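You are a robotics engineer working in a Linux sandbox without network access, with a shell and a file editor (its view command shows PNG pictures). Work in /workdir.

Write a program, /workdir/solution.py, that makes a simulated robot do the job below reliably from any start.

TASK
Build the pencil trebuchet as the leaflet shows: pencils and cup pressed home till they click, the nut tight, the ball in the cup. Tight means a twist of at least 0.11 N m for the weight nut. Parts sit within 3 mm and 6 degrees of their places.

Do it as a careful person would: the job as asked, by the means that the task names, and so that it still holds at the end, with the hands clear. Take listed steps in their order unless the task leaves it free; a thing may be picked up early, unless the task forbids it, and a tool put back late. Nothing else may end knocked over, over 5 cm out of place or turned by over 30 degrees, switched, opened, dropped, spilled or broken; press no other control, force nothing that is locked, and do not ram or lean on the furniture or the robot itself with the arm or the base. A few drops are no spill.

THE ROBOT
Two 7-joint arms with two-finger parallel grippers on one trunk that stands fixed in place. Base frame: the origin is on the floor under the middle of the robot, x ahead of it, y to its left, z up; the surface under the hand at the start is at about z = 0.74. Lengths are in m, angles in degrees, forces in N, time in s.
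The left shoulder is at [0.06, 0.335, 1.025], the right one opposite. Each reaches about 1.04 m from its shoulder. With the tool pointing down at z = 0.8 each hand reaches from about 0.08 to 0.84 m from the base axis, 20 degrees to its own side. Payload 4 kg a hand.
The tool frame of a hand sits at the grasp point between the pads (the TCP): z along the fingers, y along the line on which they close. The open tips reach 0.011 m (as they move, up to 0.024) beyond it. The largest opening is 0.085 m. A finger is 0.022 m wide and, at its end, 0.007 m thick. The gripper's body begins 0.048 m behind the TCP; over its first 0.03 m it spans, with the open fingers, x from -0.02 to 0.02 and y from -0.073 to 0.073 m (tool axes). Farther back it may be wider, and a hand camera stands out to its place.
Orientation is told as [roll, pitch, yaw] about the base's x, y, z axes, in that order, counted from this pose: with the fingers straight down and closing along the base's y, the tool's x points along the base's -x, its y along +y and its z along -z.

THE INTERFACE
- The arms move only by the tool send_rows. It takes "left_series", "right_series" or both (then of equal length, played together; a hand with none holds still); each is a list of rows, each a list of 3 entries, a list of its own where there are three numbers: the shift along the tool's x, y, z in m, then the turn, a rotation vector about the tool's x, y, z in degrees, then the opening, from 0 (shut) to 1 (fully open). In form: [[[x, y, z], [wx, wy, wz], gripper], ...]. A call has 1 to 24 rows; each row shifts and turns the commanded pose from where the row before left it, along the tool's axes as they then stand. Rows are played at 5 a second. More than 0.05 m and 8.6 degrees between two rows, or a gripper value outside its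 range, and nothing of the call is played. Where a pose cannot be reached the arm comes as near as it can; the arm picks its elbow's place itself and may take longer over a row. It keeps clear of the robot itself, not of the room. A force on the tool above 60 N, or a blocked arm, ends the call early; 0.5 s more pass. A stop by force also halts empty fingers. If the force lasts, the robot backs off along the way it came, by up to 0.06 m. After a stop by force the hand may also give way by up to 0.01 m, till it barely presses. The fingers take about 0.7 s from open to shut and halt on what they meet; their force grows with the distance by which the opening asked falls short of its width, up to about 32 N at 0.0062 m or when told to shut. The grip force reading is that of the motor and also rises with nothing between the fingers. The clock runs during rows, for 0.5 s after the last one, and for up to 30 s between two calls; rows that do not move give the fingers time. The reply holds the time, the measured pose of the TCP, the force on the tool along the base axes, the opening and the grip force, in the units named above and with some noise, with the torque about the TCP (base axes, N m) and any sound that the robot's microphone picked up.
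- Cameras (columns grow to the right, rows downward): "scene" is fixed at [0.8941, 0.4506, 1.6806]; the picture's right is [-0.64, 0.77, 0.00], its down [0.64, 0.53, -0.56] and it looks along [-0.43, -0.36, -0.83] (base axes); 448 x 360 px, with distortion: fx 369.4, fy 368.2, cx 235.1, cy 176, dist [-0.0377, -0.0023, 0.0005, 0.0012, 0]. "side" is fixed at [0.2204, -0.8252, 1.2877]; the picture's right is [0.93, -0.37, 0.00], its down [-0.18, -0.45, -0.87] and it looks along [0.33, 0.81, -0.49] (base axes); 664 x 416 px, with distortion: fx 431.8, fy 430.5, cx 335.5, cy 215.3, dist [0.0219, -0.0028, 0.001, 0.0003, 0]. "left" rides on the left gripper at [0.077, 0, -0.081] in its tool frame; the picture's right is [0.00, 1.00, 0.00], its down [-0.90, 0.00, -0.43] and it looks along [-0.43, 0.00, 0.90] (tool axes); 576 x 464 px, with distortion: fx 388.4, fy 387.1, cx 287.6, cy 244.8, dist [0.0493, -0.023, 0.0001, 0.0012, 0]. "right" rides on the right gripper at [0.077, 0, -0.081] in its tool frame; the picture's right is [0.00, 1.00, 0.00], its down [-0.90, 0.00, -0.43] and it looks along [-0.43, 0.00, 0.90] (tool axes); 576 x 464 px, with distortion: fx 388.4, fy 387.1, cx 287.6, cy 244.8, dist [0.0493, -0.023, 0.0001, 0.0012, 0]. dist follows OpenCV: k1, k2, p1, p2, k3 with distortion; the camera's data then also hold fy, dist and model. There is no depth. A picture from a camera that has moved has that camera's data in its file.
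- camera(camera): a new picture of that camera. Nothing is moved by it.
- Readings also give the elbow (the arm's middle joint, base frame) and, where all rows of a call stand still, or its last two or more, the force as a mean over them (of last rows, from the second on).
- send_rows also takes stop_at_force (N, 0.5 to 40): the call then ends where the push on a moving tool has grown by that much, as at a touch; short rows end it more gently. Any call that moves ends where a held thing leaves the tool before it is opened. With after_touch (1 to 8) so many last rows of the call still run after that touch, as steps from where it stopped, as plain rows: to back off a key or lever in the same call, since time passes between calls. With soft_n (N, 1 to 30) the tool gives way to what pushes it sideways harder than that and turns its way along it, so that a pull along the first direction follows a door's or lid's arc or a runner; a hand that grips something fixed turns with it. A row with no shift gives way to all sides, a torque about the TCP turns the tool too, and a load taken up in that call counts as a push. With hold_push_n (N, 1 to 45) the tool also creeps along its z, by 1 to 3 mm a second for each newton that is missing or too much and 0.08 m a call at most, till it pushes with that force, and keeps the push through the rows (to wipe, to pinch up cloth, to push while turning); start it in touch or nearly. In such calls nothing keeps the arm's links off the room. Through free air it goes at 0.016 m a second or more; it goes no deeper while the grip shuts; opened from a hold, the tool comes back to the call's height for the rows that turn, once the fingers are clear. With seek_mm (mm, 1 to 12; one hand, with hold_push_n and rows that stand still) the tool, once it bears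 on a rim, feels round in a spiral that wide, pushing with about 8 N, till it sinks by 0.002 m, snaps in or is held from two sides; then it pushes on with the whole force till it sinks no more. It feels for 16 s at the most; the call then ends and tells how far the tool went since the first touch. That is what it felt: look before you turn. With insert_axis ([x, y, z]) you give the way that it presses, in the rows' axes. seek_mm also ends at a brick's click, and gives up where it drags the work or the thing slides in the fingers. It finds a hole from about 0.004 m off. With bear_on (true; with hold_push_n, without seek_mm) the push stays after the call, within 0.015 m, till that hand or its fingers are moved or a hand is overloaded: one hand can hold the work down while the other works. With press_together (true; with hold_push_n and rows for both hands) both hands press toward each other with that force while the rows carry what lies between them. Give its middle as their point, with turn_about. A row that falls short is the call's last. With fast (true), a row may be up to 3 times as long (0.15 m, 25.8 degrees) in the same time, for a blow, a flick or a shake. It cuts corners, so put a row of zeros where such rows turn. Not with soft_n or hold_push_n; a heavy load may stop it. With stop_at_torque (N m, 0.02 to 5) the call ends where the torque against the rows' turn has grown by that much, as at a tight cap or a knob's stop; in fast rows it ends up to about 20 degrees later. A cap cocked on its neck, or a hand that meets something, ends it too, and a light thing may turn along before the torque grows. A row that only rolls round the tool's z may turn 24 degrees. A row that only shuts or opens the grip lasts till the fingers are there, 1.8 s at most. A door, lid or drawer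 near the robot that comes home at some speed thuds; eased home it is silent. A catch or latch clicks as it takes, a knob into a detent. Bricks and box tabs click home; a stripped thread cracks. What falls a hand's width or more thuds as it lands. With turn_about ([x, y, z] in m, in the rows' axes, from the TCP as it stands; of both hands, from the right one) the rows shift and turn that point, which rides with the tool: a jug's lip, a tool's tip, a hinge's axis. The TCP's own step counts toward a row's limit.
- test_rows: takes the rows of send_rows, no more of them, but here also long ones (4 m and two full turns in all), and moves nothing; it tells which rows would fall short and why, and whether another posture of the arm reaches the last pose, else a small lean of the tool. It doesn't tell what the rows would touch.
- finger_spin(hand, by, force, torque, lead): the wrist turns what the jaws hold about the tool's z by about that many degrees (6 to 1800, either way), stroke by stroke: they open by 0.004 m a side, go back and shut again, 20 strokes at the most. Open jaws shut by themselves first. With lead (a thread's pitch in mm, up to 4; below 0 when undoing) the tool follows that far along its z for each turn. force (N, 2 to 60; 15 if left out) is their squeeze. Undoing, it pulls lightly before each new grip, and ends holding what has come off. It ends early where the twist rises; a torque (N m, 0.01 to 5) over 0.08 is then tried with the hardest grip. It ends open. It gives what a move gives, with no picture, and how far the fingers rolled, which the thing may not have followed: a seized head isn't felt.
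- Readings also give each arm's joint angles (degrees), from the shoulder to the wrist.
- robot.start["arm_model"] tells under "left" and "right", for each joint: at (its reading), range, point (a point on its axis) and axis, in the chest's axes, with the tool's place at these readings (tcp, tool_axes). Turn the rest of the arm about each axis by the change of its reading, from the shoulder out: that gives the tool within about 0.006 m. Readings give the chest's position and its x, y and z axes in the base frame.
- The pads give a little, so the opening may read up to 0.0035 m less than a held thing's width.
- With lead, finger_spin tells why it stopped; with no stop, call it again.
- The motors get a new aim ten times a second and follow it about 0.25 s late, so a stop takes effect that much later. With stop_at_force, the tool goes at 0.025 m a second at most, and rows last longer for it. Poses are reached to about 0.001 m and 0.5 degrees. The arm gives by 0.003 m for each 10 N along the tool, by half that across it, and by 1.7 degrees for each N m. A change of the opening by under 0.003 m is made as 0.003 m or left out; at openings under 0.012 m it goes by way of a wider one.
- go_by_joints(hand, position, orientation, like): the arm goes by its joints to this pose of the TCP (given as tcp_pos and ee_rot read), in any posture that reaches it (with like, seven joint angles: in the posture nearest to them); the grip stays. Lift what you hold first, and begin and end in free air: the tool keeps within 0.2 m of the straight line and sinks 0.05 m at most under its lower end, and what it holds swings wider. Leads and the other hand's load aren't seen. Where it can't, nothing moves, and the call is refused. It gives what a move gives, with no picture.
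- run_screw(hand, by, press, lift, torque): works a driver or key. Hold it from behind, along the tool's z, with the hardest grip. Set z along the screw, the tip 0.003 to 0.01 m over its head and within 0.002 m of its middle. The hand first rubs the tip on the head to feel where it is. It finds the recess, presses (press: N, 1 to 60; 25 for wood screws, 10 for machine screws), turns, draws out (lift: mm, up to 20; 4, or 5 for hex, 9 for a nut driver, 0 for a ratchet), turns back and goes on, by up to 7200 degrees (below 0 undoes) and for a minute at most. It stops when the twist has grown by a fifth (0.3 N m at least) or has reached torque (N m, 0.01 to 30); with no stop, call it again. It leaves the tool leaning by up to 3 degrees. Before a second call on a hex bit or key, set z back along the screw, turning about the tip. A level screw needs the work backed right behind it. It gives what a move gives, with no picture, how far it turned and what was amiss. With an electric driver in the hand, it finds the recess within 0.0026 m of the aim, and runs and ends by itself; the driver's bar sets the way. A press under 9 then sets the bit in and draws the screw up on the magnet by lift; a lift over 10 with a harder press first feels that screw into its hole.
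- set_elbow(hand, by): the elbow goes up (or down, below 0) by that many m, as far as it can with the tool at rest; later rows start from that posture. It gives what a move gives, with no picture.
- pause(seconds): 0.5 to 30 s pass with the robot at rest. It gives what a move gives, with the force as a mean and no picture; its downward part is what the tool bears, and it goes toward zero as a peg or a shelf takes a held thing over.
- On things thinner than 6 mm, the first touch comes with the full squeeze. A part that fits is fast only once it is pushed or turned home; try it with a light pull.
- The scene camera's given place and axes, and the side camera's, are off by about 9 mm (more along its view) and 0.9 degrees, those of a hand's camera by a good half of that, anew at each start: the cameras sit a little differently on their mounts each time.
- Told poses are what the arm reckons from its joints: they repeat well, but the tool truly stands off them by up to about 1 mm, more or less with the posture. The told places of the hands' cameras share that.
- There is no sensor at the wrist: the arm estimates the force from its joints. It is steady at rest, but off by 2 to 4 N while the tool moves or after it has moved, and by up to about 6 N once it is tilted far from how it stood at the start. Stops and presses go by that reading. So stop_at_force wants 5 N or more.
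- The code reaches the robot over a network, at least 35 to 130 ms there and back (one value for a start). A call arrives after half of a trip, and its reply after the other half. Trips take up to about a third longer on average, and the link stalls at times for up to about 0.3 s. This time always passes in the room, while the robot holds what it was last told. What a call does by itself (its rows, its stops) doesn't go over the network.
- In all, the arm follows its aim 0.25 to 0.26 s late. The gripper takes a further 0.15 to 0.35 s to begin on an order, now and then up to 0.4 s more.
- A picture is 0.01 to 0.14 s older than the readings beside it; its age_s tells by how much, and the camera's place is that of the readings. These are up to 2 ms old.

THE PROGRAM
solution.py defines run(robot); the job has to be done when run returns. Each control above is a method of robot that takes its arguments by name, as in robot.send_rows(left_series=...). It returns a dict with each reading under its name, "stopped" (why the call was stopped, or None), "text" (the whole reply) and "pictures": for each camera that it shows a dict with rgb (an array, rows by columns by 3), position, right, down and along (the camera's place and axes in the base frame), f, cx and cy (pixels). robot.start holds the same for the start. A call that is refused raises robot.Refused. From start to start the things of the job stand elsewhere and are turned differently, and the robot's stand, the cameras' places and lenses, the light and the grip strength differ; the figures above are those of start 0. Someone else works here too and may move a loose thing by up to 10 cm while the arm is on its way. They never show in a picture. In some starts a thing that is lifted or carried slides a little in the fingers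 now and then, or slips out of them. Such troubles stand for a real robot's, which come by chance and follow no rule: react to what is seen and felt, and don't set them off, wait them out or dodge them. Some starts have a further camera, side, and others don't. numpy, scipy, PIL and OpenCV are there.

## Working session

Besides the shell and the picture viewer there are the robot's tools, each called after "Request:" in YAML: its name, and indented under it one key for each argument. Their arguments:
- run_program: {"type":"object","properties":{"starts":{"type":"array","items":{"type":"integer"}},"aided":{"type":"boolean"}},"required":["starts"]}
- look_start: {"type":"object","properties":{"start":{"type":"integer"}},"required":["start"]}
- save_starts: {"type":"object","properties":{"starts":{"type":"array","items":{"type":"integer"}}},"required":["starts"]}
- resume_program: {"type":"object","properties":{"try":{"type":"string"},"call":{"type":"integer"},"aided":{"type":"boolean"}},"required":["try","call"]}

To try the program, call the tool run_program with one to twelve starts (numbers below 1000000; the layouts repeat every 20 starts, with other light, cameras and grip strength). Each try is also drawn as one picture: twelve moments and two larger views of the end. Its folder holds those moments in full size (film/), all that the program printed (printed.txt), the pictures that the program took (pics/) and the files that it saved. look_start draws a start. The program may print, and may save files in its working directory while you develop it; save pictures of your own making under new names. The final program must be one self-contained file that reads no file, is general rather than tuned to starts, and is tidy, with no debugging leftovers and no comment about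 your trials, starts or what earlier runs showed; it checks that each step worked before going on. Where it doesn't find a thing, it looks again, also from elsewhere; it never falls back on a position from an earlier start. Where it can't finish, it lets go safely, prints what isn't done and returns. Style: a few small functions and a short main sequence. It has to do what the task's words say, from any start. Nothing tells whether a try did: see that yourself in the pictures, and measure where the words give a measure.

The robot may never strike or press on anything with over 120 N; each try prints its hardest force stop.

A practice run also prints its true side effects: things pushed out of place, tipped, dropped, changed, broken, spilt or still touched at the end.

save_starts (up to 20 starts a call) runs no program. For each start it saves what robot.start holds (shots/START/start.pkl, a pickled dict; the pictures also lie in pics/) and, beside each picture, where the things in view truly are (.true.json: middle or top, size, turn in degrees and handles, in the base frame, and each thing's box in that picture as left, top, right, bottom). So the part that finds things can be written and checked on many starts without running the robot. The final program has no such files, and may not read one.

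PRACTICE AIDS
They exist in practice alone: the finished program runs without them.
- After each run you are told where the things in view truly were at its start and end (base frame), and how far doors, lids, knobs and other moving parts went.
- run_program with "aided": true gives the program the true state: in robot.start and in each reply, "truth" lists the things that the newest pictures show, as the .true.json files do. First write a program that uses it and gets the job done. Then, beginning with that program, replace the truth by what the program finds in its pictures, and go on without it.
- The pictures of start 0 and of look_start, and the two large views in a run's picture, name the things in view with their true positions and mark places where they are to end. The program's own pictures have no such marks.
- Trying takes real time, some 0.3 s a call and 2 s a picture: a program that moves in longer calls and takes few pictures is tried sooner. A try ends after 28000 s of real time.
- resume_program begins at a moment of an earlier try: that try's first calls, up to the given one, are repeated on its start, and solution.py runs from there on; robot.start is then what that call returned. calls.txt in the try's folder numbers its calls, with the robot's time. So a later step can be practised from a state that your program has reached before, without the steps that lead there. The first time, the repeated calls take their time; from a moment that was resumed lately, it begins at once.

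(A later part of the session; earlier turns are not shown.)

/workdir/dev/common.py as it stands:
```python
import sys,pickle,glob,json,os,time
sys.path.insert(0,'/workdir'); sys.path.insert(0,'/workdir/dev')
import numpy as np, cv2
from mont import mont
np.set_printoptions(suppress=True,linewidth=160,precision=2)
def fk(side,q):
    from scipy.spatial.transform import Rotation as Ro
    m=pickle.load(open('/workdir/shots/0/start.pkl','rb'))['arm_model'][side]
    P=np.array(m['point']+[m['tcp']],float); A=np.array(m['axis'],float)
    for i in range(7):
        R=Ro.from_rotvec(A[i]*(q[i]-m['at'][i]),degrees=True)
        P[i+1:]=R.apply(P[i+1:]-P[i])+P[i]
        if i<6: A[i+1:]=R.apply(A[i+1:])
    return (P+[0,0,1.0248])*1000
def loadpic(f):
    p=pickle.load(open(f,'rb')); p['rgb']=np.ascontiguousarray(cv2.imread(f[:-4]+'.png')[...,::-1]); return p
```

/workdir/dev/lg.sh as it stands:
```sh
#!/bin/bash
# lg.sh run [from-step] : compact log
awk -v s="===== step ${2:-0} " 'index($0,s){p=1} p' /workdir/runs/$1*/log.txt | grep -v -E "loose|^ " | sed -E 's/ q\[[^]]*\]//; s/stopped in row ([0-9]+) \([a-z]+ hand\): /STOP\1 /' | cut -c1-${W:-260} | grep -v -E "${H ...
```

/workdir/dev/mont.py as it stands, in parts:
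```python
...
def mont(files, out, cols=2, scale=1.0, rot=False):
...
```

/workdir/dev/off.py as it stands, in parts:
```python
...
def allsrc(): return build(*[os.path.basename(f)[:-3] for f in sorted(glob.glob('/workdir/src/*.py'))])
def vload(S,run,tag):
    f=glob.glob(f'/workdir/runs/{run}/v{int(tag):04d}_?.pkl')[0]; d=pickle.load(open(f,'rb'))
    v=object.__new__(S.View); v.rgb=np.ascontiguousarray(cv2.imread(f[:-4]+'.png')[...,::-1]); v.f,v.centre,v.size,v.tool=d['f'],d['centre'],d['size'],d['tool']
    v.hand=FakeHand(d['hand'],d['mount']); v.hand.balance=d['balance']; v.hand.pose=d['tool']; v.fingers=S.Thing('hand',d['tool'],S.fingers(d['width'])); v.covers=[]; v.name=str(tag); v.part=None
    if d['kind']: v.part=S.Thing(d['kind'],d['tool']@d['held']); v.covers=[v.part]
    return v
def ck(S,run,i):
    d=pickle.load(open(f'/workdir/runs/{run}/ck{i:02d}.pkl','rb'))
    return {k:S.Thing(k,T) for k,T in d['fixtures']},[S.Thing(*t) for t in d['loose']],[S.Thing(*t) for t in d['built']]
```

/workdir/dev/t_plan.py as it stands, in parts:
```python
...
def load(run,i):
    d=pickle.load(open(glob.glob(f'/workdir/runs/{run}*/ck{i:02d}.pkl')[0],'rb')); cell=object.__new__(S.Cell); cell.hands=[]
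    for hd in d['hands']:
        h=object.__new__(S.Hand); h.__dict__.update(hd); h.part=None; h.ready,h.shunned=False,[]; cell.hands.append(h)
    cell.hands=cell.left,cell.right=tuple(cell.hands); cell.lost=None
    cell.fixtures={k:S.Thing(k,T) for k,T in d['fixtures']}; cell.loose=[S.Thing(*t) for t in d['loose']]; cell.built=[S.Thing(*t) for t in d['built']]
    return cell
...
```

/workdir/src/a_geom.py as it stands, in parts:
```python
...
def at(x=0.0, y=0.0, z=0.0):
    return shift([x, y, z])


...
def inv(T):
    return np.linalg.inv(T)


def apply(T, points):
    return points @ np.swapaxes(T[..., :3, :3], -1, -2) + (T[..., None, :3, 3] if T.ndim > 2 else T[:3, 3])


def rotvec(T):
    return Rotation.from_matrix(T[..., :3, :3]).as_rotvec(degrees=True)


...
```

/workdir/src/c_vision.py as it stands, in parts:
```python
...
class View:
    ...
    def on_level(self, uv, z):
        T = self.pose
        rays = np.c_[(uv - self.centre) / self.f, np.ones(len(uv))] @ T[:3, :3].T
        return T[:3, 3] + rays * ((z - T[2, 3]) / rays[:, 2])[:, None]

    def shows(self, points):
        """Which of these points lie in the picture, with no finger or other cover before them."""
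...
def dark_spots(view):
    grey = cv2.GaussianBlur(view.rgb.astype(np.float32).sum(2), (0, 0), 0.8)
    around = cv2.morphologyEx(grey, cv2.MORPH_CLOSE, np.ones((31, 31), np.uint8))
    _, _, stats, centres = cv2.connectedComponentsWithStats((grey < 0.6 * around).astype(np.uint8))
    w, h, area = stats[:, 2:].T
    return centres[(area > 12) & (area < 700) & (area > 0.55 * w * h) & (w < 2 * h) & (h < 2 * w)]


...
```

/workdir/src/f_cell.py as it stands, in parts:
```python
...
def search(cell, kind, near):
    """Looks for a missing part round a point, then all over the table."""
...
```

```bash
cd /workdir/dev; cat mont.py; HIDE=xxx W=330 ./lg.sh 031_start62 11 | head -24; grep -B8 -A8 -m1 slipped ../runs/031_start62/log.txt | cut -c1-220
```

```text
import sys, cv2, numpy as np
def mont(files, out, cols=2, scale=1.0, rot=False):
    ims=[]
    for f in files:
        im=cv2.imread(f) if isinstance(f,str) else f
        if rot: im=im[::-1,::-1].copy()
        if scale!=1: im=cv2.resize(im,None,fx=scale,fy=scale,interpolation=cv2.INTER_CUBIC if scale>1 else cv2.INTER_AREA)
        im=im.copy()
        if isinstance(f,str): cv2.putText(im,f.split('/')[-1][:-4],(3,14),0,0.5,(0,255,255),1)
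        ims.append(im)
    h=max(i.shape[0] for i in ims); w=max(i.shape[1] for i in ims)
    rows=(len(ims)+cols-1)//cols
    M=np.zeros((rows*h,cols*w,3),np.uint8)
    for k,im in enumerate(ims): M[k//cols*h:k//cols*h+im.shape[0],k%cols*w:k%cols*w+im.shape[1]]=im
    cv2.imwrite(out,M)
if __name__=='__main__':
    a=sys.argv[1:]
    mont(a[4:],a[0],int(a[1]),float(a[2]),a[3]=='r')
[435] ===== step 11 block cpu 37
[437] send l24 [450.6 262.5 888.9] r[4.7 -2.4 -162.1] F[0.5 0.2 0.8] w85.3 g0.1 | 
[438] send l19 [445.9 463.5 818.2] r[-5.8 -19.8 -76.6] F[0.6 -1.3 1.3] w85.3 g0.0 | 
[439] set_ hand=left by=0.1 [446. 463.2 818.3] r[-5.7 -19.8 -76.6] F[-0.1 -1.6 1.1] w85.3 g0.0 | left hand out of reach, approached as far as the arm can: row 1
[441] locate 0441_l block 1 merit 0.57 at [439.4 442.3 750.1] d [-4.8 -1.3 -0.9] rot [-7.9 -6.2 -1.3]
[441] locate 0441_l block 1 merit 0.72 at [439.6 441.3 749. ] d [0.2 -1.1 -0. ] rot [-0. -0. 0.7]
[442] send l6 [432.7 463.1 801.9] r[-1.4 -28.1 -79.2] F[2.2 -0.2 0.5] w78.4 g0.1 | the left forearm leant on something, up to 33 N / stops so far: 1 / STOP4 the arm was blocked; the commanded pose is now the measured one
[442] TROUBLE the left arm was held up
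[443] send l1 [432.9 462.8 802.1] r[-1.4 -28.2 -79.2] F[2.1 -0.4 0.3] w85.3 g0.0 | the left forearm leant on something, up to 8 N / stops so far: 1
[444] send l1 [432.9 462.8 802.1] r[-1.4 -28.2 -79.2] F[2. -0.3 0.3] w85.3 g0.0 | the left forearm leant on something, up to 8 N / stops so far: 1
[445] send l4 [431.8 460.1 808.9] r[-1.6 -28.6 -79.7] F[0.4 -0.1 -0.8] w85.3 g0.1 | the left forearm leant on something, up to 32 N / stops so far: 2 / STOP3 the arm was blocked; the commanded pose is now the measured one
[445] TROUBLE the left arm was held up
[446] send l9 [431.5 458.2 820.2] r[-2.1 -28.8 -79.4] F[-0.2 1.2 0.1] w85.3 g0.1 | the left forearm leant on something, up to 30 N / stops so far: 3 / STOP2 the arm was blocked; the commanded pose is now the measured one
[446] TROUBLE the left arm was held up
[447] send l1 [431.4 458. 820.2] r[-2.1 -28.8 -79.4] F[0.1 1.2 0.5] w85.3 g0.0 | stops so far: 3
[448] send l4 [429.1 455.8 834.7] r[-2.6 -29.2 -80.1] F[-0.1 1.3 -0.5] w85.3 g0.0 | the left forearm leant on something, up to 32 N / stops so far: 4 / STOP4 the arm was blocked; the commanded pose is now the measured one
[448] TROUBLE the left arm was held up
[449] send l8 [429. 454.9 881.8] r[-2.7 -29.1 -79.8] F[-0.6 0.6 -0.3] w85.3 g0.0 | the left forearm leant on something, up to 32 N / stops so far: 5 / STOP4 the arm was blocked; the commanded pose is now the measured one
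[449] TROUBLE the left arm was held up
[450] send l1 [428.9 454.8 881.8] r[-2.7 -29.1 -79.9] F[-0.6 0.6 -0.3] w85.3 g0.0 | stops so far: 5
[451] send l4 [425.6 451.6 894.5] r[-3.3 -29.5 -80.6] F[0.3 0.2 -2.9] w85.3 g0.0 | the left forearm leant on something, up to 35 N / hardest press of base, trunk or arm so far: 33 N / stops so far: 6 / STOP4 the arm was blocked; the commanded pose is now the measured one
[451] TROUBLE the left arm was held up
[452] send l6 [425.7 450.2 916.3] r[-3.5 -29.6 -80.3] F[0.6 0.9 -0.1] w85.3 g0.1 | the left forearm leant on something, up to 16 N / hardest press of base, trunk or arm so far: 33 N / stops so far: 7, the hardest at 60 N / STOP3 the force on the tool passed its limit at 60 N (the readings are from after the stop); the commanded 
[452] TROUBLE the left arm was held up
[262] locate 0262_l grip 1 merit 0.87 at [595.3 379.3 757. ] d [0.3 0.2 -0. ] rot [-0. 0. -0.]
[263] send l5 [593. 379.5 819.3] r[-0.4 -0.1 -150. ] F[1.6 -1.4 1.3] w23.2 g0.1 | 
[264] send l4 [595.6 380.2 819.9] r[-0.4 -0.1 -150. ] F[-0.3 0.7 1. ] w23.6 g0.0 | 
[265] send l4 [595.2 379.1 818.9] r[-0.4 -0.2 -150. ] F[0.1 0.6 3.1] w23.2 g0.1 | 
[266] send l9 force=8 [595. 378.7 784.8] r[-0.4 -0.1 -150. ] F[0.5 0.7 2.5] w23.6 g0.0 | 
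[267] send l1 [595. 378.7 784.7] r[-0.4 -0.1 -150. ] F[0.5 0.7 2.5] w14.9 g2.8 | 
[268] send l1 [595. 378.7 784.7] r[-0.4 -0.1 -150. ] F[0.5 0.7 2.5] w14.9 g2.8 | 
[270] send l20 [556.9 289.2 839.8] r[-0.1 -0.1 -170.4] F[0.7 1.6 -0.7] w13.6 g0.0 q[6 38 3 92 -2 49 -12] | stopped in row 7 (left hand): the held thing left the tool; the commanded pose is now the measured one
[270] TROUBLE a part slipped in the fingers
[271] send l1 [556.9 289.2 839.9] r[-0.1 -0.1 -170.4] F[1.3 2.8 -0.1] w13.6 g0.1 | 
[271] TROUBLE a part slipped in the fingers
[272] send l1 [556.9 289.3 839.7] r[-0.1 -0.1 -170.4] F[1.3 2.9 -0.1] w13.6 g0.1 | 
[272] TROUBLE a part slipped in the fingers
[273] send l1 [556.9 289.3 839.8] r[-0.1 -0.1 -170.4] F[1.2 2.9 -0.2] w13.6 g0.1 | 
[273] TROUBLE a part slipped in the fingers
[274] send l1 [556.9 289.3 839.8] r[-0.1 -0.1 -170.4] F[1.2 2.8 -0.2] w13.6 g0.0 | 
[274] TROUBLE a part slipped in the fingers
```

```bash
cd /workdir/dev; HIDE=xxx W=250 ./lg.sh 031_start62 7 | sed -n '15,42p'; grep -A2 "^\[437\]\|^\[438\]" ../runs/031_start62/log.txt | grep -o "q\[.*" ; python3 mont.py /tmp/m.png 3 0.45 n ../runs/031_start61/o0328_l.jpg ../runs/031_start61/o0332_l.jpg ../runs/031_start62/o0441_l.jpg $(ls ../runs/031_start63/o*.jpg | sed -n '1,3p')
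```

```text
[349] follow 0349_l grip 1 merit 0.71 at [456.6 -1.5 958.4] d [0.8 0.8 -1.2] rot [0.4 -0.6 -0. ]
[349] locate 0349_l pencil 4 merit 0.81 at [415. 22. 833.3] d [0.3 0.5 0. ] rot [0. 0. -0.2]
[350] send l5 [455.4 -2.1 969. ] r[0.2 0.6 45. ] F[0.4 1.5 1.8] w15.2 g2.7 | 
[351] send l4 [455.4 -3.4 969.9] r[0.2 0.6 45. ] F[0.8 1.8 0. ] w15.2 g2.2 | 
[352] send l4 [456.5 -2.8 969.5] r[0.2 0.6 45. ] F[0.2 1.1 2.1] w15.2 g2.9 | 
[353] send l4 [456.4 -3.1 969.7] r[0.2 0.6 45. ] F[-0.7 -0.7 1.3] w15.2 g2.9 | 
[354] send l23 force=10 [455.2 -3.5 880.5] r[0.2 0.6 45. ] F[1.6 0.3 2.2] w15.2 g2.3 | 
[355] send l1 [455.1 -3.4 880.5] r[0.2 0.6 45. ] F[1.4 0.3 2.2] w25.2 g0.0 | 
[356] send l1 [455.2 -3.4 880.5] r[0.2 0.6 45. ] F[1.3 0.3 2.1] w25.2 g0.0 | 
[357] send l4 [455.3 -3.2 925.3] r[0.1 0.6 45. ] F[0.2 -0.4 -1.8] w25.2 g0.1 | 
[359] locate 0359_l pencil 4 merit 0.69 at [415.1 21.9 833.4] d [0.2 -0.2 0. ] rot [0. -0. -0.]
[359] locate 0359_l grip 1 merit 0.76 at [456.8 -2.2 778.9] d [-0.2 0.2 0.1] rot [-0. -0. -0.]
[359] ===== step 8 brace cpu 35
[361] send l19 [385.3 327.8 833.3] r[-0.1 0.3 89.7] F[1.8 -1.1 1.3] w50.0 g0.2 | 
[363] locate 0363_l brace 1 merit 0.81 at [387.7 328.6 761.6] d [-0.1 0.4 0. ] rot [0. 0. 0.]
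[364] send l5 [386. 328.8 813.1] r[-0.1 0.2 89.7] F[2. 0.7 2.6] w28.1 g0.1 | 
[365] send l4 [387.7 328.1 815.4] r[0. 0.2 89.7] F[1.1 1. 1.2] w28.1 g0.0 | 
[366] send l4 [387.7 328.6 815.1] r[-0.1 0.2 89.7] F[1.8 1.8 1.5] w28.1 g0.0 | 
[367] send l9 force=8 [387.8 329. 780. ] r[0. 0.2 89.7] F[1.5 -0.2 0.8] w28.1 g0.0 | 
[368] send l1 [387.7 329. 780. ] r[-0.1 0.2 89.7] F[1.6 -0.3 0.9] w20.0 g18.4 | 
[369] send l1 [387.7 329. 780. ] r[-0.1 0.2 89.7] F[1.5 -0.2 0.9] w20.0 g18.4 | 
[371] send l20 [412.7 -2. 965.4] r[-0.2 0.2 179.3] F[0.1 1.5 2. ] w20.0 g18.4 | 
[373] follow 0373_l brace 1 merit 0.78 at [413.1 -1.7 947.5] d [0.1 0.1 0.3] rot [-0. 0.1 -0.3]
[373] locate 0373_l pencil 4 merit 0.81 at [414.8 21.9 833.4] d [-0.3 0.1 0. ] rot [0. -0. -0.2]
[374] send l5 [411.6 -1.8 946.2] r[-0.1 0.3 179.6] F[0.9 0.1 1.7] w20.0 g17.8 | 
[375] send l4 [414.4 -2.9 947.3] r[-0.1 0.3 179.6] F[0.5 0.7 1.7] w20.0 g18.2 | 
[376] send l4 [414.5 -1.7 947.3] r[-0.1 0.3 179.6] F[1.1 0.7 2.4] w20.0 g18.2 | 
[377] send l4 [413.9 -2.3 947.1] r[-0.1 0.3 179.6] F[1.6 -0.4 1.3] w20.0 g18.5 | 
q[26 24 27 110 -21 50 -4] | 
q[-6 44 40 103 -46 66 -33] | 
```

View /tmp/m.png

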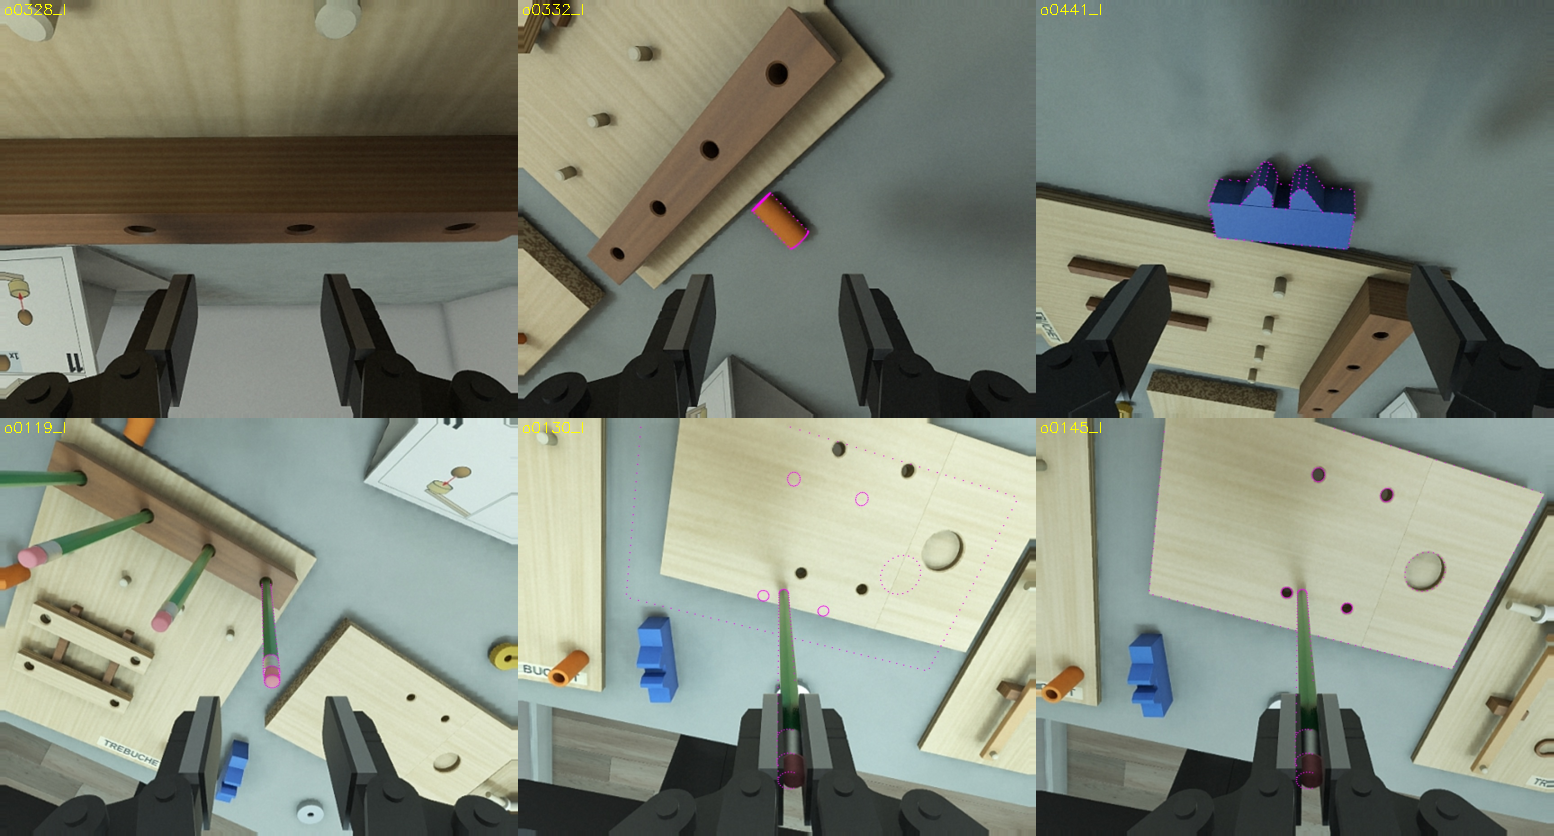

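```bash
cd /workdir/dev; HIDE=xxx W=230 ./lg.sh 031_start63 4 | head -48 | cut -c1-200 | sed 's/the commanded.*//'; echo;  W=200 ./lg.sh 031_start45 17 | head -8;  grep loose ../runs/031_start45/log.txt | grep -o "nut.*"
```

```text
[271] ===== step 4 grip cpu 30
[273] send l18 [418.3 136.6 849.1] r[-0.5 0.5 -149.7] F[0.7 -0.1 1.5] w46.0 g0.0 | 
[274] set_ hand=left by=0.1 [418.6 136.7 849.2] r[-0.5 0.5 -149.7] F[0.1 -0.2 0.8] w46.0 g0.0 | left hand out of reach, approached as far as the arm can: row 1
[276] locate 0276_l grip 1 merit 0.86 at [419.5 134.3 767.7] d [2. -1.6 -0.1] rot [-0.6 0.7 -0.1]
[276] locate 0276_l grip 1 merit 0.82 at [418.9 133.9 766. ] d [-0.6 -0.4 0. ] rot [0. 0. -0.2]
[277] send l5 [420.3 135.5 828.1] r[0. 0.1 -149.7] F[0.5 0.4 1.1] w24.0 g0.1 | 
[278] send l4 [418.5 133.5 828.3] r[0. 0.1 -149.7] F[-0.6 0. 1. ] w24.0 g0.1 | 
[279] send l4 [419.1 134.2 828.5] r[0. 0.1 -149.7] F[-0.7 0.4 0.9] w24.0 g0.1 | 
[280] send l4 [419.3 133.6 828.8] r[0. 0.1 -149.7] F[-0.3 0.4 1.2] w24.0 g0.0 | 
[281] send l9 force=8 [419.3 133.8 793.8] r[0. 0.1 -149.7] F[0.2 0.6 1.1] w24.0 g0.1 | 
[282] send l1 [419.2 133.8 793.8] r[0. 0.1 -149.7] F[0.1 0.5 1. ] w14.7 g0.8 | STOP1 the held thing left the tool; 
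[282] TROUBLE a part slipped in the fingers
[283] send l1 [419.2 133.8 793.8] r[0. 0.1 -149.7] F[0.1 0.5 1.1] w14.5 g3.7 | 
[285] send l14 [431.8 118.2 820. ] r[-0.3 0.1 -152.4] F[0.1 -0.2 1. ] w16.0 g0.0 | STOP3 the held thing left the tool; 
[285] TROUBLE a part slipped in the fingers
[286] send l1 [431.8 118.2 820. ] r[-0.3 0.1 -152.4] F[0.2 -0.1 0.9] w13.2 g0.1 | 
[286] TROUBLE a part slipped in the fingers
[287] send l1 [431.8 118.2 820. ] r[-0.3 0.1 -152.4] F[0.1 -0.1 0.9] w13.2 g0.1 | 
[287] TROUBLE a part slipped in the fingers
[288] send l1 [431.8 118.2 820. ] r[-0.3 0.1 -152.4] F[0.2 -0.2 1. ] w13.2 g0.1 | 
[288] TROUBLE a part slipped in the fingers
[289] send l1 [431.8 118.2 820. ] r[-0.3 0.1 -152.4] F[0.1 -0.1 0.9] w13.2 g0.1 | 
[289] TROUBLE a part slipped in the fingers
[290] send l1 [431.8 118.2 820. ] r[-0.3 0.1 -152.4] F[0.1 -0.1 1. ] w13.2 g0.1 | 
[290] TROUBLE a part slipped in the fingers
[291] send l1 [431.8 118.2 820. ] r[-0.3 0.1 -152.4] F[0. 0. 1.] w23.2 g0.1 | 
[292] send l1 [431.8 118.2 820. ] r[-0.3 0.1 -152.4] F[0.1 -0.1 0.9] w23.2 g0.1 | 
[293] send l4 [431.6 118.4 865.3] r[-0.2 0.1 -152.4] F[0. 1.2 0.9] w23.2 g0.0 | 
[295] send l7 [454. 129.9 878. ] r[-14.8 -0.1 -119.9] F[-0.6 -0.5 0.9] w23.2 g0.0 | 
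[296] set_ hand=left by=0.1 [453.9 129.7 877.9] r[-14.8 -0.1 -119.9] F[0.1 0. 0.6] w23.2 g0.1 | left hand out of reach, approached as far as the arm can: row 1
[298] follow 0298_l grip 1 merit 0.88 at [421.6 132.6 765.9] d [2.6 -1.3 -0.1] rot [0. 0.3 0. ]
[298] locate 0298_l grip 1 merit 0.87 at [421.6 132.6 766. ] d [0.1 0. 0.1] rot [-0.1 0.1 0.1]
[298] locate 0298_l grip 1 merit 0.86 at [421.8 132.6 766. ] d [0.1 0.1 0. ] rot [0. 0. 0.]
[300] send l7 [421.8 132.6 849. ] r[0.2 -0.2 -149.9] F[-0.4 0.2 1.9] w46.0 g0.0 | 
[302] locate 0302_l grip 1 merit 0.82 at [420.1 131.9 766.3] d [-1.6 -0.7 0.3] rot [-0. 0.2 0.1]
[302] locate 0302_l grip 1 merit 0.81 at [420. 131.8 766. ] d [-0.1 -0.1 0. ] rot [0. 0. 0.]
[303] send l5 [420.5 131.7 828.8] r[0.1 -0.2 -149.8] F[-0.5 -0.2 0.8] w24.0 g0.1 | 
[304] send l4 [419.3 131.8 828.5] r[0.1 -0.2 -149.8] F[0.1 0.5 2.1] w24.0 g0.1 | 
[305] send l4 [420.1 132.3 828.7] r[0.1 -0.2 -149.8] F[0.2 0. 1.6] w24.0 g0.0 | 
[306] send l4 [420.6 131.6 829. ] r[0.1 -0.2 -149.8] F[-0.1 -0.1 0.8] w24.0 g0.0 | 
[307] send l9 force=8 [420.6 131.9 793.4] r[0.1 -0.2 -149.8] F[-0.3 -0.1 1.3] w24.0 g0.1 | 
[308] send l1 [420.9 131.5 793.4] r[0.1 -0.2 -149.8] F[0.4 -0.6 1.1] w14.0 g11.3 | 
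[309] send l1 [420.6 131.9 793.6] r[0.1 -0.2 -149.7] F[-0.1 -1.4 1.3] w16.0 g1.1 | STOP1 the held thing left the tool; 
[309] TROUBLE a part slipped in the fingers
[310] send l1 [420.6 131.9 793.6] r[0.1 -0.2 -149.7] F[-0.1 -1.2 1.6] w14.5 g2.9 | 
[311] send l1 [420.6 131.9 793.6] r[0.1 -0.2 -149.7] F[-0.2 -1.3 1.6] w14.5 g2.2 | 
[313] send l11 [542.8 -25.3 990. ] r[0.1 0. -135. ] F[0.1 0.2 0.6] w14.5 g2.4 | 
[315] follow 0315_l grip 1 merit 0.25 at [543.1 -26.3 961.5] d [0.6 -1.3 -0. ] rot [0.2 -0.2 -0. ]

[626] ===== step 17 nut cpu 46
[628] send r18 [471.1 -399.8 1038.9] r[-0.1 0. 179.9] F[1.6 0.9 1. ] w43.7 g0.0 | head pan, tilt: [5.8, 59.0]
[630] send l24 [532.6 -21.2 831.2] r[1.1 -3.5 -150.4] F[0. -0.5 -0.3] w55.6 g0.0 | head pan, tilt: [5.8, 59.0]
[631] send l2 [534.1 -31.8 826. ] r[1.2 -3.4 -149.4] F[0.1 1.2 -1.4] w55.6 g0.0 | head pan, tilt: [5.8, 59.0]
[632] paus conds=0.5 | head pan, tilt: [5.8, 59.0]
[633] locate 0633_l nut 1 merit 0.68 at [530.7 -38.9 746.8] d [0.3 0.5 -0.3] rot [2. -3. 0.]
[633] locate 0633_l nut 1 merit 0.68 at [530.7 -38.9 746.8] d [0. 0.1 -0. ] rot [0. -0. 0.2]
[633] TROUBLE the nut is not where it was
nut [530.4 -39.4 747.1] t4; cup [372.7 -353.2 749.7] t3; ball [403.2 -403.1 751.9] t1; weight [308.9 -103.9 753.7] t2; weight [662.2 -225.9 744.2] t1; weight [487.8 -221.1 753.8] t3;
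```

```bash
cd /workdir/dev; python3 - <<'E'
import cv2,numpy as np
from mont import mont
R='../runs/031_start'
ims=[cv2.imread(R+f) for f in('63/o0315_l.jpg','63/o0302_l.jpg','45/o0633_l.jpg')]
mont([i[300:928,276:876] for i in ims],'/tmp/m.png',3,0.8)
E
grep -E "follow|TROUBLE" ../runs/031_start63/log.txt | tail -14 | cut -c1-120;  HIDE=xxx W=200 ./lg.sh 031_start45 14 | grep -B7 -A1 "missed" | head -30
```

```text
[321] TROUBLE the grip sits badly in the fingers
[347] follow 0347_l grip 1 merit 0.22 at [542.4 -26.2 963.1] d [0.2 -1. 1. ] rot [0.1 -0.2 -0. ]
[347] TROUBLE the grip sits badly in the fingers
[353] follow 0353_l grip 1 merit 0.20 at [542.9 -25.8 960. ] d [0.3 -0.3 -1.5] rot [-1.1 0.9 0. ]
[353] TROUBLE the grip sits badly in the fingers
[359] follow 0359_l grip 1 merit 0.22 at [543. -26.3 962.9] d [0.2 -0.9 1. ] rot [-0. -0.2 -0. ]
[359] TROUBLE the grip sits badly in the fingers
[383] follow 0383_l grip 1 merit 0.20 at [542.1 -25.6 960. ] d [0.3 -0.3 -1.4] rot [-0.4 0.2 0. ]
[383] TROUBLE the grip sits badly in the fingers
[389] follow 0389_l grip 1 merit 0.21 at [542.6 -26. 959.8] d [0.3 -0.3 -1.4] rot [-0.4 0.3 0. ]
[389] TROUBLE the grip sits badly in the fingers
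[395] follow 0395_l grip 1 merit 0.18 at [542.1 -27. 962.1] d [0.1 -0.9 0.6] rot [0. -0.2 0. ]
[395] TROUBLE the grip sits badly in the fingers
[397] TROUBLE the grip could not be fitted
[493] send r5 [662. -226.8 800.5] r[-0.1 -0.4 -75.7] F[0.1 1. -0.9] w41.1 g0.1 | head pan, tilt: [5.8, 59.0]
[494] send r4 [662.2 -225.5 800.9] r[-0.1 -0.4 -75.7] F[-0.4 -1.1 0.3] w41.1 g0.1 | head pan, tilt: [5.8, 59.0]
[495] send r4 [661.5 -225.9 800.3] r[-0.1 -0.4 -75.7] F[0.8 0.3 0.4] w41.1 g0.1 | head pan, tilt: [5.8, 59.0]
[496] send r4 [662. -225.8 800.7] r[-0.1 -0.4 -75.7] F[1.1 0.1 0.1] w41.1 g0.1 | head pan, tilt: [5.8, 59.0]
[497] send r9 force=8 [661.4 -225.6 765.1] r[-0.2 -0.4 -75.7] F[0.2 0.6 -1.1] w41.1 g0.1 | head pan, tilt: [5.8, 59.0]
[498] send r1 [662.4 -226. 766. ] r[-0.1 0.1 -75.7] F[0.9 -1.6 -1.7] w25.2 g0.0 | head pan, tilt: [5.8, 59.0]
[499] send r1 [662.4 -226. 765.9] r[-0.1 0.1 -75.7] F[0.9 -1.6 -1.8] w25.2 g0.0 | head pan, tilt: [5.8, 59.0]
[499] TROUBLE the fingers missed the weight
[500] send r1 [662.4 -226. 765.9] r[-0.1 0.1 -75.7] F[0.9 -1.7 -1.7] w35.1 g0.2 | head pan, tilt: [5.8, 59.0]
--
[572] locate 0572_r weight 1 merit 0.64 at [717.5 -200.7 743.3] d [-0. 0.5 0.1] rot [-1.9 3.2 -0. ]
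[572] locate 0572_r weight 1 merit 0.64 at [717. -202. 744.5] d [-0.4 -1.3 0. ] rot [0. 0. -0.1]
[573] send r5 [712.2 -219. 805.1] r[0.2 -14.8 74.5] F[-0.1 -0.5 -0.1] w41.6 g0.0 | head pan, tilt: [5.8, 59.0]
[574] send r4 [712.9 -217.5 804.4] r[0.3 -14.8 74.5] F[-0.4 -0.8 -0.5] w41.6 g0.1 | head pan, tilt: [5.8, 59.0]
[575] send r9 force=8 [715.3 -208.6 770.4] r[0.3 -14.8 74.5] F[0.6 -0.8 0.2] w41.6 g0.1 | head pan, tilt: [5.8, 59.0]
[576] send r1 [715.9 -208.5 773.6] r[0.1 -14.9 74.5] F[-0.6 0.2 3.6] w26.0 g0.4 | head pan, tilt: [5.8, 59.0]
[577] send r1 [715.9 -208.5 773.6] r[0.1 -14.9 74.5] F[-0.6 0.2 3.5] w26.0 g1.2 | head pan, tilt: [5.8, 59.0]
[577] TROUBLE the fingers missed the weight
[578] send r1 [715.2 -208.4 770.5] r[0.1 -14.9 74.5] F[-0.3 -0.5 0.3] w35.9 g0.1 | head pan, tilt: [5.8, 59.0]
--
[589] send r5 [695.2 -224.3 799.4] r[0. -29.5 44.8] F[0. 0.2 0.4] w42.1 g0.0 | head pan, tilt: [5.8, 59.0]
[590] send r4 [695.6 -222.9 799.2] r[0. -29.5 44.8] F[0.5 -0.6 1.3] w42.1 g0.1 | head pan, tilt: [5.8, 59.0]
[591] send r4 [696. -223. 798.2] r[0. -29.5 44.7] F[-0.3 0.1 0.5] w42.1 g0.1 | head pan, tilt: [5.8, 59.0]
[592] send r9 force=8 [707.4 -211.1 768.2] r[0. -29.5 44.8] F[-0.5 -0.4 0.5] w42.1 g0.1 | head pan, tilt: [5.8, 59.0]
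[593] send r1 [708.4 -212. 772.4] r[-0.1 -29.7 44.6] F[1.3 0.6 -0.2] w25.5 g0.1 | head pan, tilt: [5.8, 59.0] / STOP1 the held thing left the tool; the commanded pose is now the measured one
[593] TROUBLE a part slipped in the fingers
[594] send r1 [708.5 -212. 772.7] r[-0.1 -29.8 44.7] F[1.3 0.7 -0.1] w25.5 g0.2 | head pan, tilt: [5.8, 59.0]
[594] TROUBLE the fingers missed the weight
[595] send r1 [708.5 -212. 772.7] r[-0.1 -29.8 44.7] F[1.3 0.5 -0.1] w35.6 g0.0 | head pan, tilt: [5.8, 59.0]
```

View /tmp/m.png

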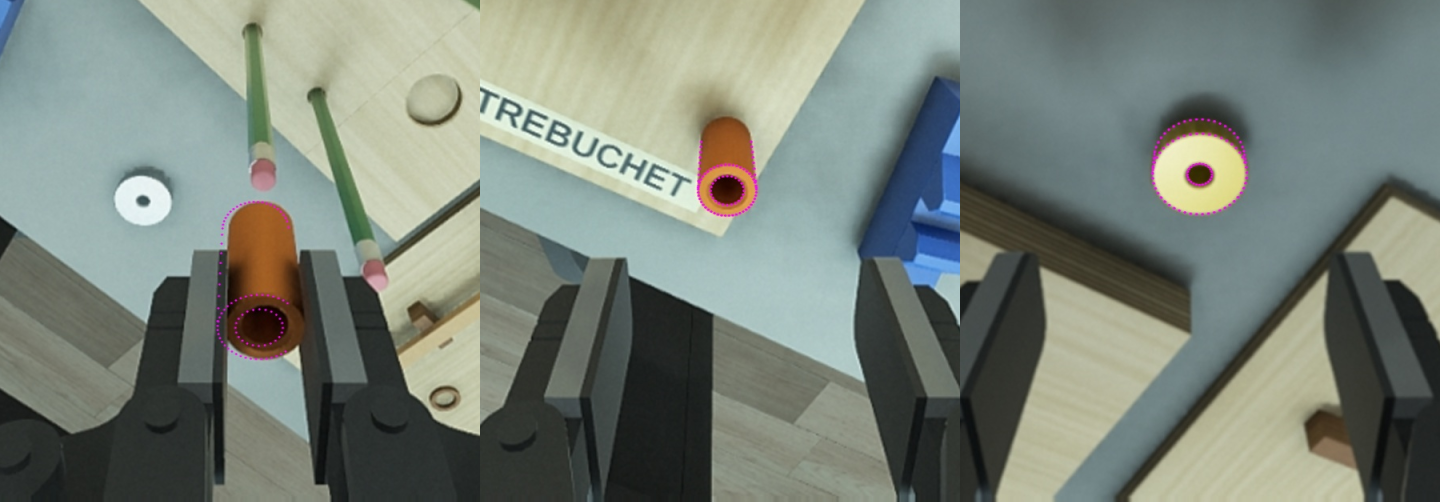

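```bash
cd /workdir/dev; cat > t2.py <<'E'
import re,glob,sys
for f in sorted(glob.glob('/workdir/runs/0[23]*/log.txt')):
    L=[re.sub(r'head pan[^/]*','',l) for l in open(f)]
    for i,l in enumerate(L):
        if 'force=8' in l:
            s=[m for m in L[max(0,i-9):i] if 'locate' in m]
            if s and sys.argv[1] in s[-1]:
                g=lambda l:re.search(r'\[([-\d. ]+)\] r\[([-\d. ]+)\] F\[([-\d. ]+)\] (w\S+ g\S+)',l).groups()
                a,b=g(l),g(L[i+1]); nxt=''.join(L[i+1:i+7])
                print(f.split('/')[3],l.split()[0],'at',re.search(r'at \[([^]]*)',s[-1])[1],'| tcp',a[0],'r',a[1],'F',a[2].split()[2],a[3].split()[0],'->',b[0].split()[2],'F',b[2].split()[2],b[3],'MISS' if 'missed' in nxt else 'slip' if 'TROUBLE' in nxt else '')
E
python3 t2.py weight
```

```text
022_start20 [408] at 615.2 -155. 753.5 | tcp 615.4 -154.6 775.1 r -0.1 -0.3 -149.9 F -0.6 w41.3 -> 775.1 F -0.6 w33.5 g34.9 
022_start20 [433] at 329.2 -51.2 744.5 | tcp 329.6 -51.5 765.8 r -0.2 0. -149.7 F 2.9 w41.3 -> 765.8 F 3. w32.5 g36.1 
022_start20 [456] at 402.6 -407.1 744.5 | tcp 402.2 -406.9 766.5 r 0. -0.2 -149.9 F -0.8 w41.5 -> 766.5 F -0.9 w32.5 g35.0 
024_start20 [437] at 614.9 -155.5 753.5 | tcp 615.1 -155.4 773.9 r 0. 0.1 -149.2 F 0.6 w41.3 -> 775.2 F 2.8 w33.5 g35.7 
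024_start20 [459] at 402.6 -407.1 744.5 | tcp 402.9 -407.2 766.1 r 0. 0. -149.2 F 0.5 w42.0 -> 766.1 F 0.5 w32.5 g34.9 
024_start20 [484] at 329.4 -51.5 744.5 | tcp 329.6 -51.3 767.  r 0. 0. -150.2 F 2.6 w41.3 -> 767.3 F 2.8 w32.5 g35.4 
027_start44 [470] at 482.7 -99.5 753.5 | tcp 482.4 -99.8 774.3 r 0. -0.2 -149.2 F 0.8 w41.6 -> 774.8 F 0.6 w33.6 g43.6 
027_start44 [495] at 444.5 -237. 753.5 | tcp 444.2 -237.4 775.1 r -0.2 0.2 -150.1 F -0.3 w41.3 -> 775.4 F -0.4 w33.6 g44.2 
027_start44 [518] at 391. -381.9 744.5 | tcp 391.6 -381.9 765.5 r 0. -0.1 -149.9 F 1. w41.6 -> 765.5 F 1.1 w32.3 g35.4 
031_start45 [497] at 662. -225.7 744.5 | tcp 661.4 -225.6 765.1 r -0.2 -0.4 -75.7 F -1.1 w41.1 -> 766. F -1.7 w25.2 g0.0 MISS
031_start45 [518] at 488.3 -220.6 753.5 | tcp 488.1 -221.2 774.3 r -0.2 -0.2 -150.4 F 1. w41.1 -> 774.6 F 1.1 w33.5 g34.6 
031_start45 [547] at 308.7 -103.9 753.5 | tcp 308.9 -103.6 773.9 r 0.1 -0.3 0.3 F -0.9 w41.1 -> 775. F 1.1 w34.1 g34.0 
031_start45 [575] at 717. -202. 744.5 | tcp 715.3 -208.6 770.4 r 0.3 -14.8 74.5 F 0.2 w41.6 -> 773.6 F 3.6 w26.0 g0.4 MISS
031_start45 [592] at 717.9 -200.9 744.5 | tcp 707.4 -211.1 768.2 r 0. -29.5 44.8 F 0.5 w42.1 -> 772.4 F -0.2 w25.5 g0.1 MISS
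031_start45 [611] at 723.3 -198.1 744.5 | tcp 721.1 -204.3 768.5 r -0.1 -15. 75.4 F 0.1 w41.6 -> 768.8 F 0.3 w34.1 g34.3 
031_start46 [533] at 520.6 -112.9 753.5 | tcp 520.2 -113.4 773.9 r 0.2 0.1 179.3 F 0.6 w41.3 -> 774.2 F 0.3 w32.5 g18.7 
031_start46 [557] at 591.3 -296.6 753.5 | tcp 591.3 -296.3 774.8 r -0.1 0.1 -149.8 F 0.7 w42.0 -> 775. F 0.3 w33.3 g24.6 slip
031_start46 [582] at 800.6 -269.6 744.5 | tcp 794.2 -267.6 768.2 r -0.1 15. 165.5 F 0.7 w41.6 -> 768.6 F 0.6 w33.9 g24.3 slip
031_start46 [609] at 801.8 -274.7 744.5 | tcp 795.4 -275.5 768.8 r 0. 15. 179.7 F 0.5 w42.0 -> 774.3 F 1.5 w25.2 g0.0 MISS
031_start46 [627] at 806.4 -270.2 744.5 | tcp 800.7 -273.6 767.6 r 0.2 14.8 -150.4 F 2.2 w41.3 -> 767.5 F 1.4 w33.9 g24.9 
031_start46 [666] at 631.1 -138.8 750.2 | tcp 631.5 -139.5 773.5 r -0.8 0. -164.9 F -1.2 w42.0 -> 773.5 F -1.4 w34.3 g27.3 slip
031_start46 [697] at 608.8 -113.7 759.4 | tcp 608.9 -110.9 783.7 r -0.7 5.8 90.6 F 1.2 w41.3 -> 784. F 0.3 w33.9 g24.0 slip
031_start46 [726] at 609.5 -113. 758.8 | tcp 609.9 -110.2 783.5 r -0.4 5.2 90.7 F 0.1 w41.6 -> 784. F 1. w32.9 g21.0 slip
031_start46 [759] at 608. -103.2 753.5 | tcp 608.1 -103.9 773.8 r 0. -0.1 75.1 F -0.5 w41.3 -> 774.2 F -0.5 w33.9 g27.9 
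031_start47 [508] at 405.3 -18.6 744.5 | tcp 404.9 -18.4 765.3 r 0.3 0.1 -120.4 F 0.4 w41.3 -> 765.4 F 0.6 w33.1 g32.0 
031_start47 [534] at 406.3 -442.7 744.5 | tcp 406.7 -442.7 765.  r 0.4 0. -150.4 F 1. w41.3 -> 765. F 1. w33.9 g40.4 
031_start47 [560] at 702.2 -22.2 744.5 | tcp 700.6 -27.8 768.  r -0.3 -15. 75.2 F 1.6 w42.1 -> 774.4 F -0.2 w24.6 g0.1 MISS
031_start47 [576] at 711. -19.2 744.5 | tcp 706.4 -22.2 769.6 r 0. 15. -149.9 F 1.8 w41.7 -> 769.5 F 2.7 w32.8 g27.6 
```

```bash
cd /workdir/dev; cat > t3.py <<'E'
from off import *
import sys
S=allsrc(); np.set_printoptions(suppress=True,precision=1,linewidth=200)
run=sys.argv[1]; F,L,B=ck(S,run,0); n0=pickle.load(open(f'/workdir/runs/{run}/ck00.pkl','rb'))
print([ (h['name'],(S.inv(S.at(77,0,-81)@S.LENS)@h['mount'])[:3,3],S.rotvec(S.inv(S.at(77,0,-81)@S.LENS)@h['mount'])) for h in n0['hands']])
for f in sorted(glob.glob(f'/workdir/runs/{run}/v*.pkl')):
    t=int(f[-10:-6])
    if t>n0['n']+12: break
    v=vload(S,run,t); v.hand.mount=[h for h in n0['hands'] if h['name']==v.hand.name][0]['mount']
    sp=S.dark_spots(v); H=S.apply(F['base'].pose,S.HOLES)
    if not len(sp) or not v.shows(H).any(): continue
    P=v.on_level(sp,H[0,2]-1); d=np.linalg.norm(P[:,None]-H,axis=2)
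    print(t,v.hand.name[0],[ (P[d[:,i].argmin()]-H[i])[:2].round(1).tolist() for i in range(4) if v.shows(H)[i]])
E
python3 t3.py 031_start63
```

```text
[('left', array([-1.6, -2. , -1.9]), array([ 0.1, -0.3,  0. ])), ('right', array([-0.6, -0.1, -0.9]), array([ 0.6, -0.1,  0.4]))]
7 l [[0.1, -0.3], [0.2, -0.1], [0.1, -0.2], [0.1, -0.2]]
11 l [[0.0, 0.2], [0.0, -0.0], [-0.1, -0.1], [-0.1, -0.3]]
15 l [[0.1, -0.1], [0.0, 0.0], [0.1, 0.1], [0.0, 0.2]]
27 l [[0.0, -0.0], [-0.1, -0.2], [-0.2, -0.2]]
31 l [[-0.2, 0.1], [-0.2, 0.1], [-0.2, 0.1]]
37 r [[0.3, 0.4], [0.1, 0.5], [0.2, 0.7], [0.2, 0.6]]
41 r [[0.2, -0.3], [-0.3, -0.8], [0.0, -0.2], [-0.4, -0.3]]
53 r [[1.5, -0.7], [1.8, 0.1], [1.5, -0.3]]
57 r [[1.6, 0.5], [1.3, 0.3], [1.3, 0.7], [1.0, 0.4]]
62 r [[2.0, 0.3], [1.6, 0.0], [1.9, 0.6], [1.4, 0.5]]
67 r [[21.6, -19.7], [21.2, -19.8], [21.6, -19.6], [21.2, -19.6]]
71 r [[20.1, -21.2], [19.9, -21.2], [20.1, -20.9], [19.9, -21.0]]
76 r [[22.2, -19.8], [21.0, -19.9], [22.1, -19.2], [20.9, -19.3]]
81 r [[22.3, -21.6], [21.7, -22.0], [22.2, -21.4], [21.5, -21.7]]
86 r [[21.6, -22.9], [25.8, 16.0], [21.5, -22.5], [20.8, -22.7]]
92 l [[21.2, -22.4], [21.2, -22.5], [21.3, -22.5], [21.2, -22.5]]
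96 l [[20.7, -20.2], [25.0, 12.0], [20.6, -20.3], [20.6, -20.5]]
100 l [[20.8, -19.0], [20.6, -19.0], [20.8, -18.7], [20.6, -18.8]]
105 l [[20.0, -22.1], [19.7, -22.2], [19.7, -22.0], [19.6, -22.1]]
110 l [[21.5, -23.7], [21.3, -23.7], [21.5, -23.7], [21.3, -23.7]]
115 l [[22.0, -23.5], [21.8, -23.3], [21.9, -23.3], [21.8, -23.2]]
119 l [[22.9, -22.5], [22.7, -22.4]]
```

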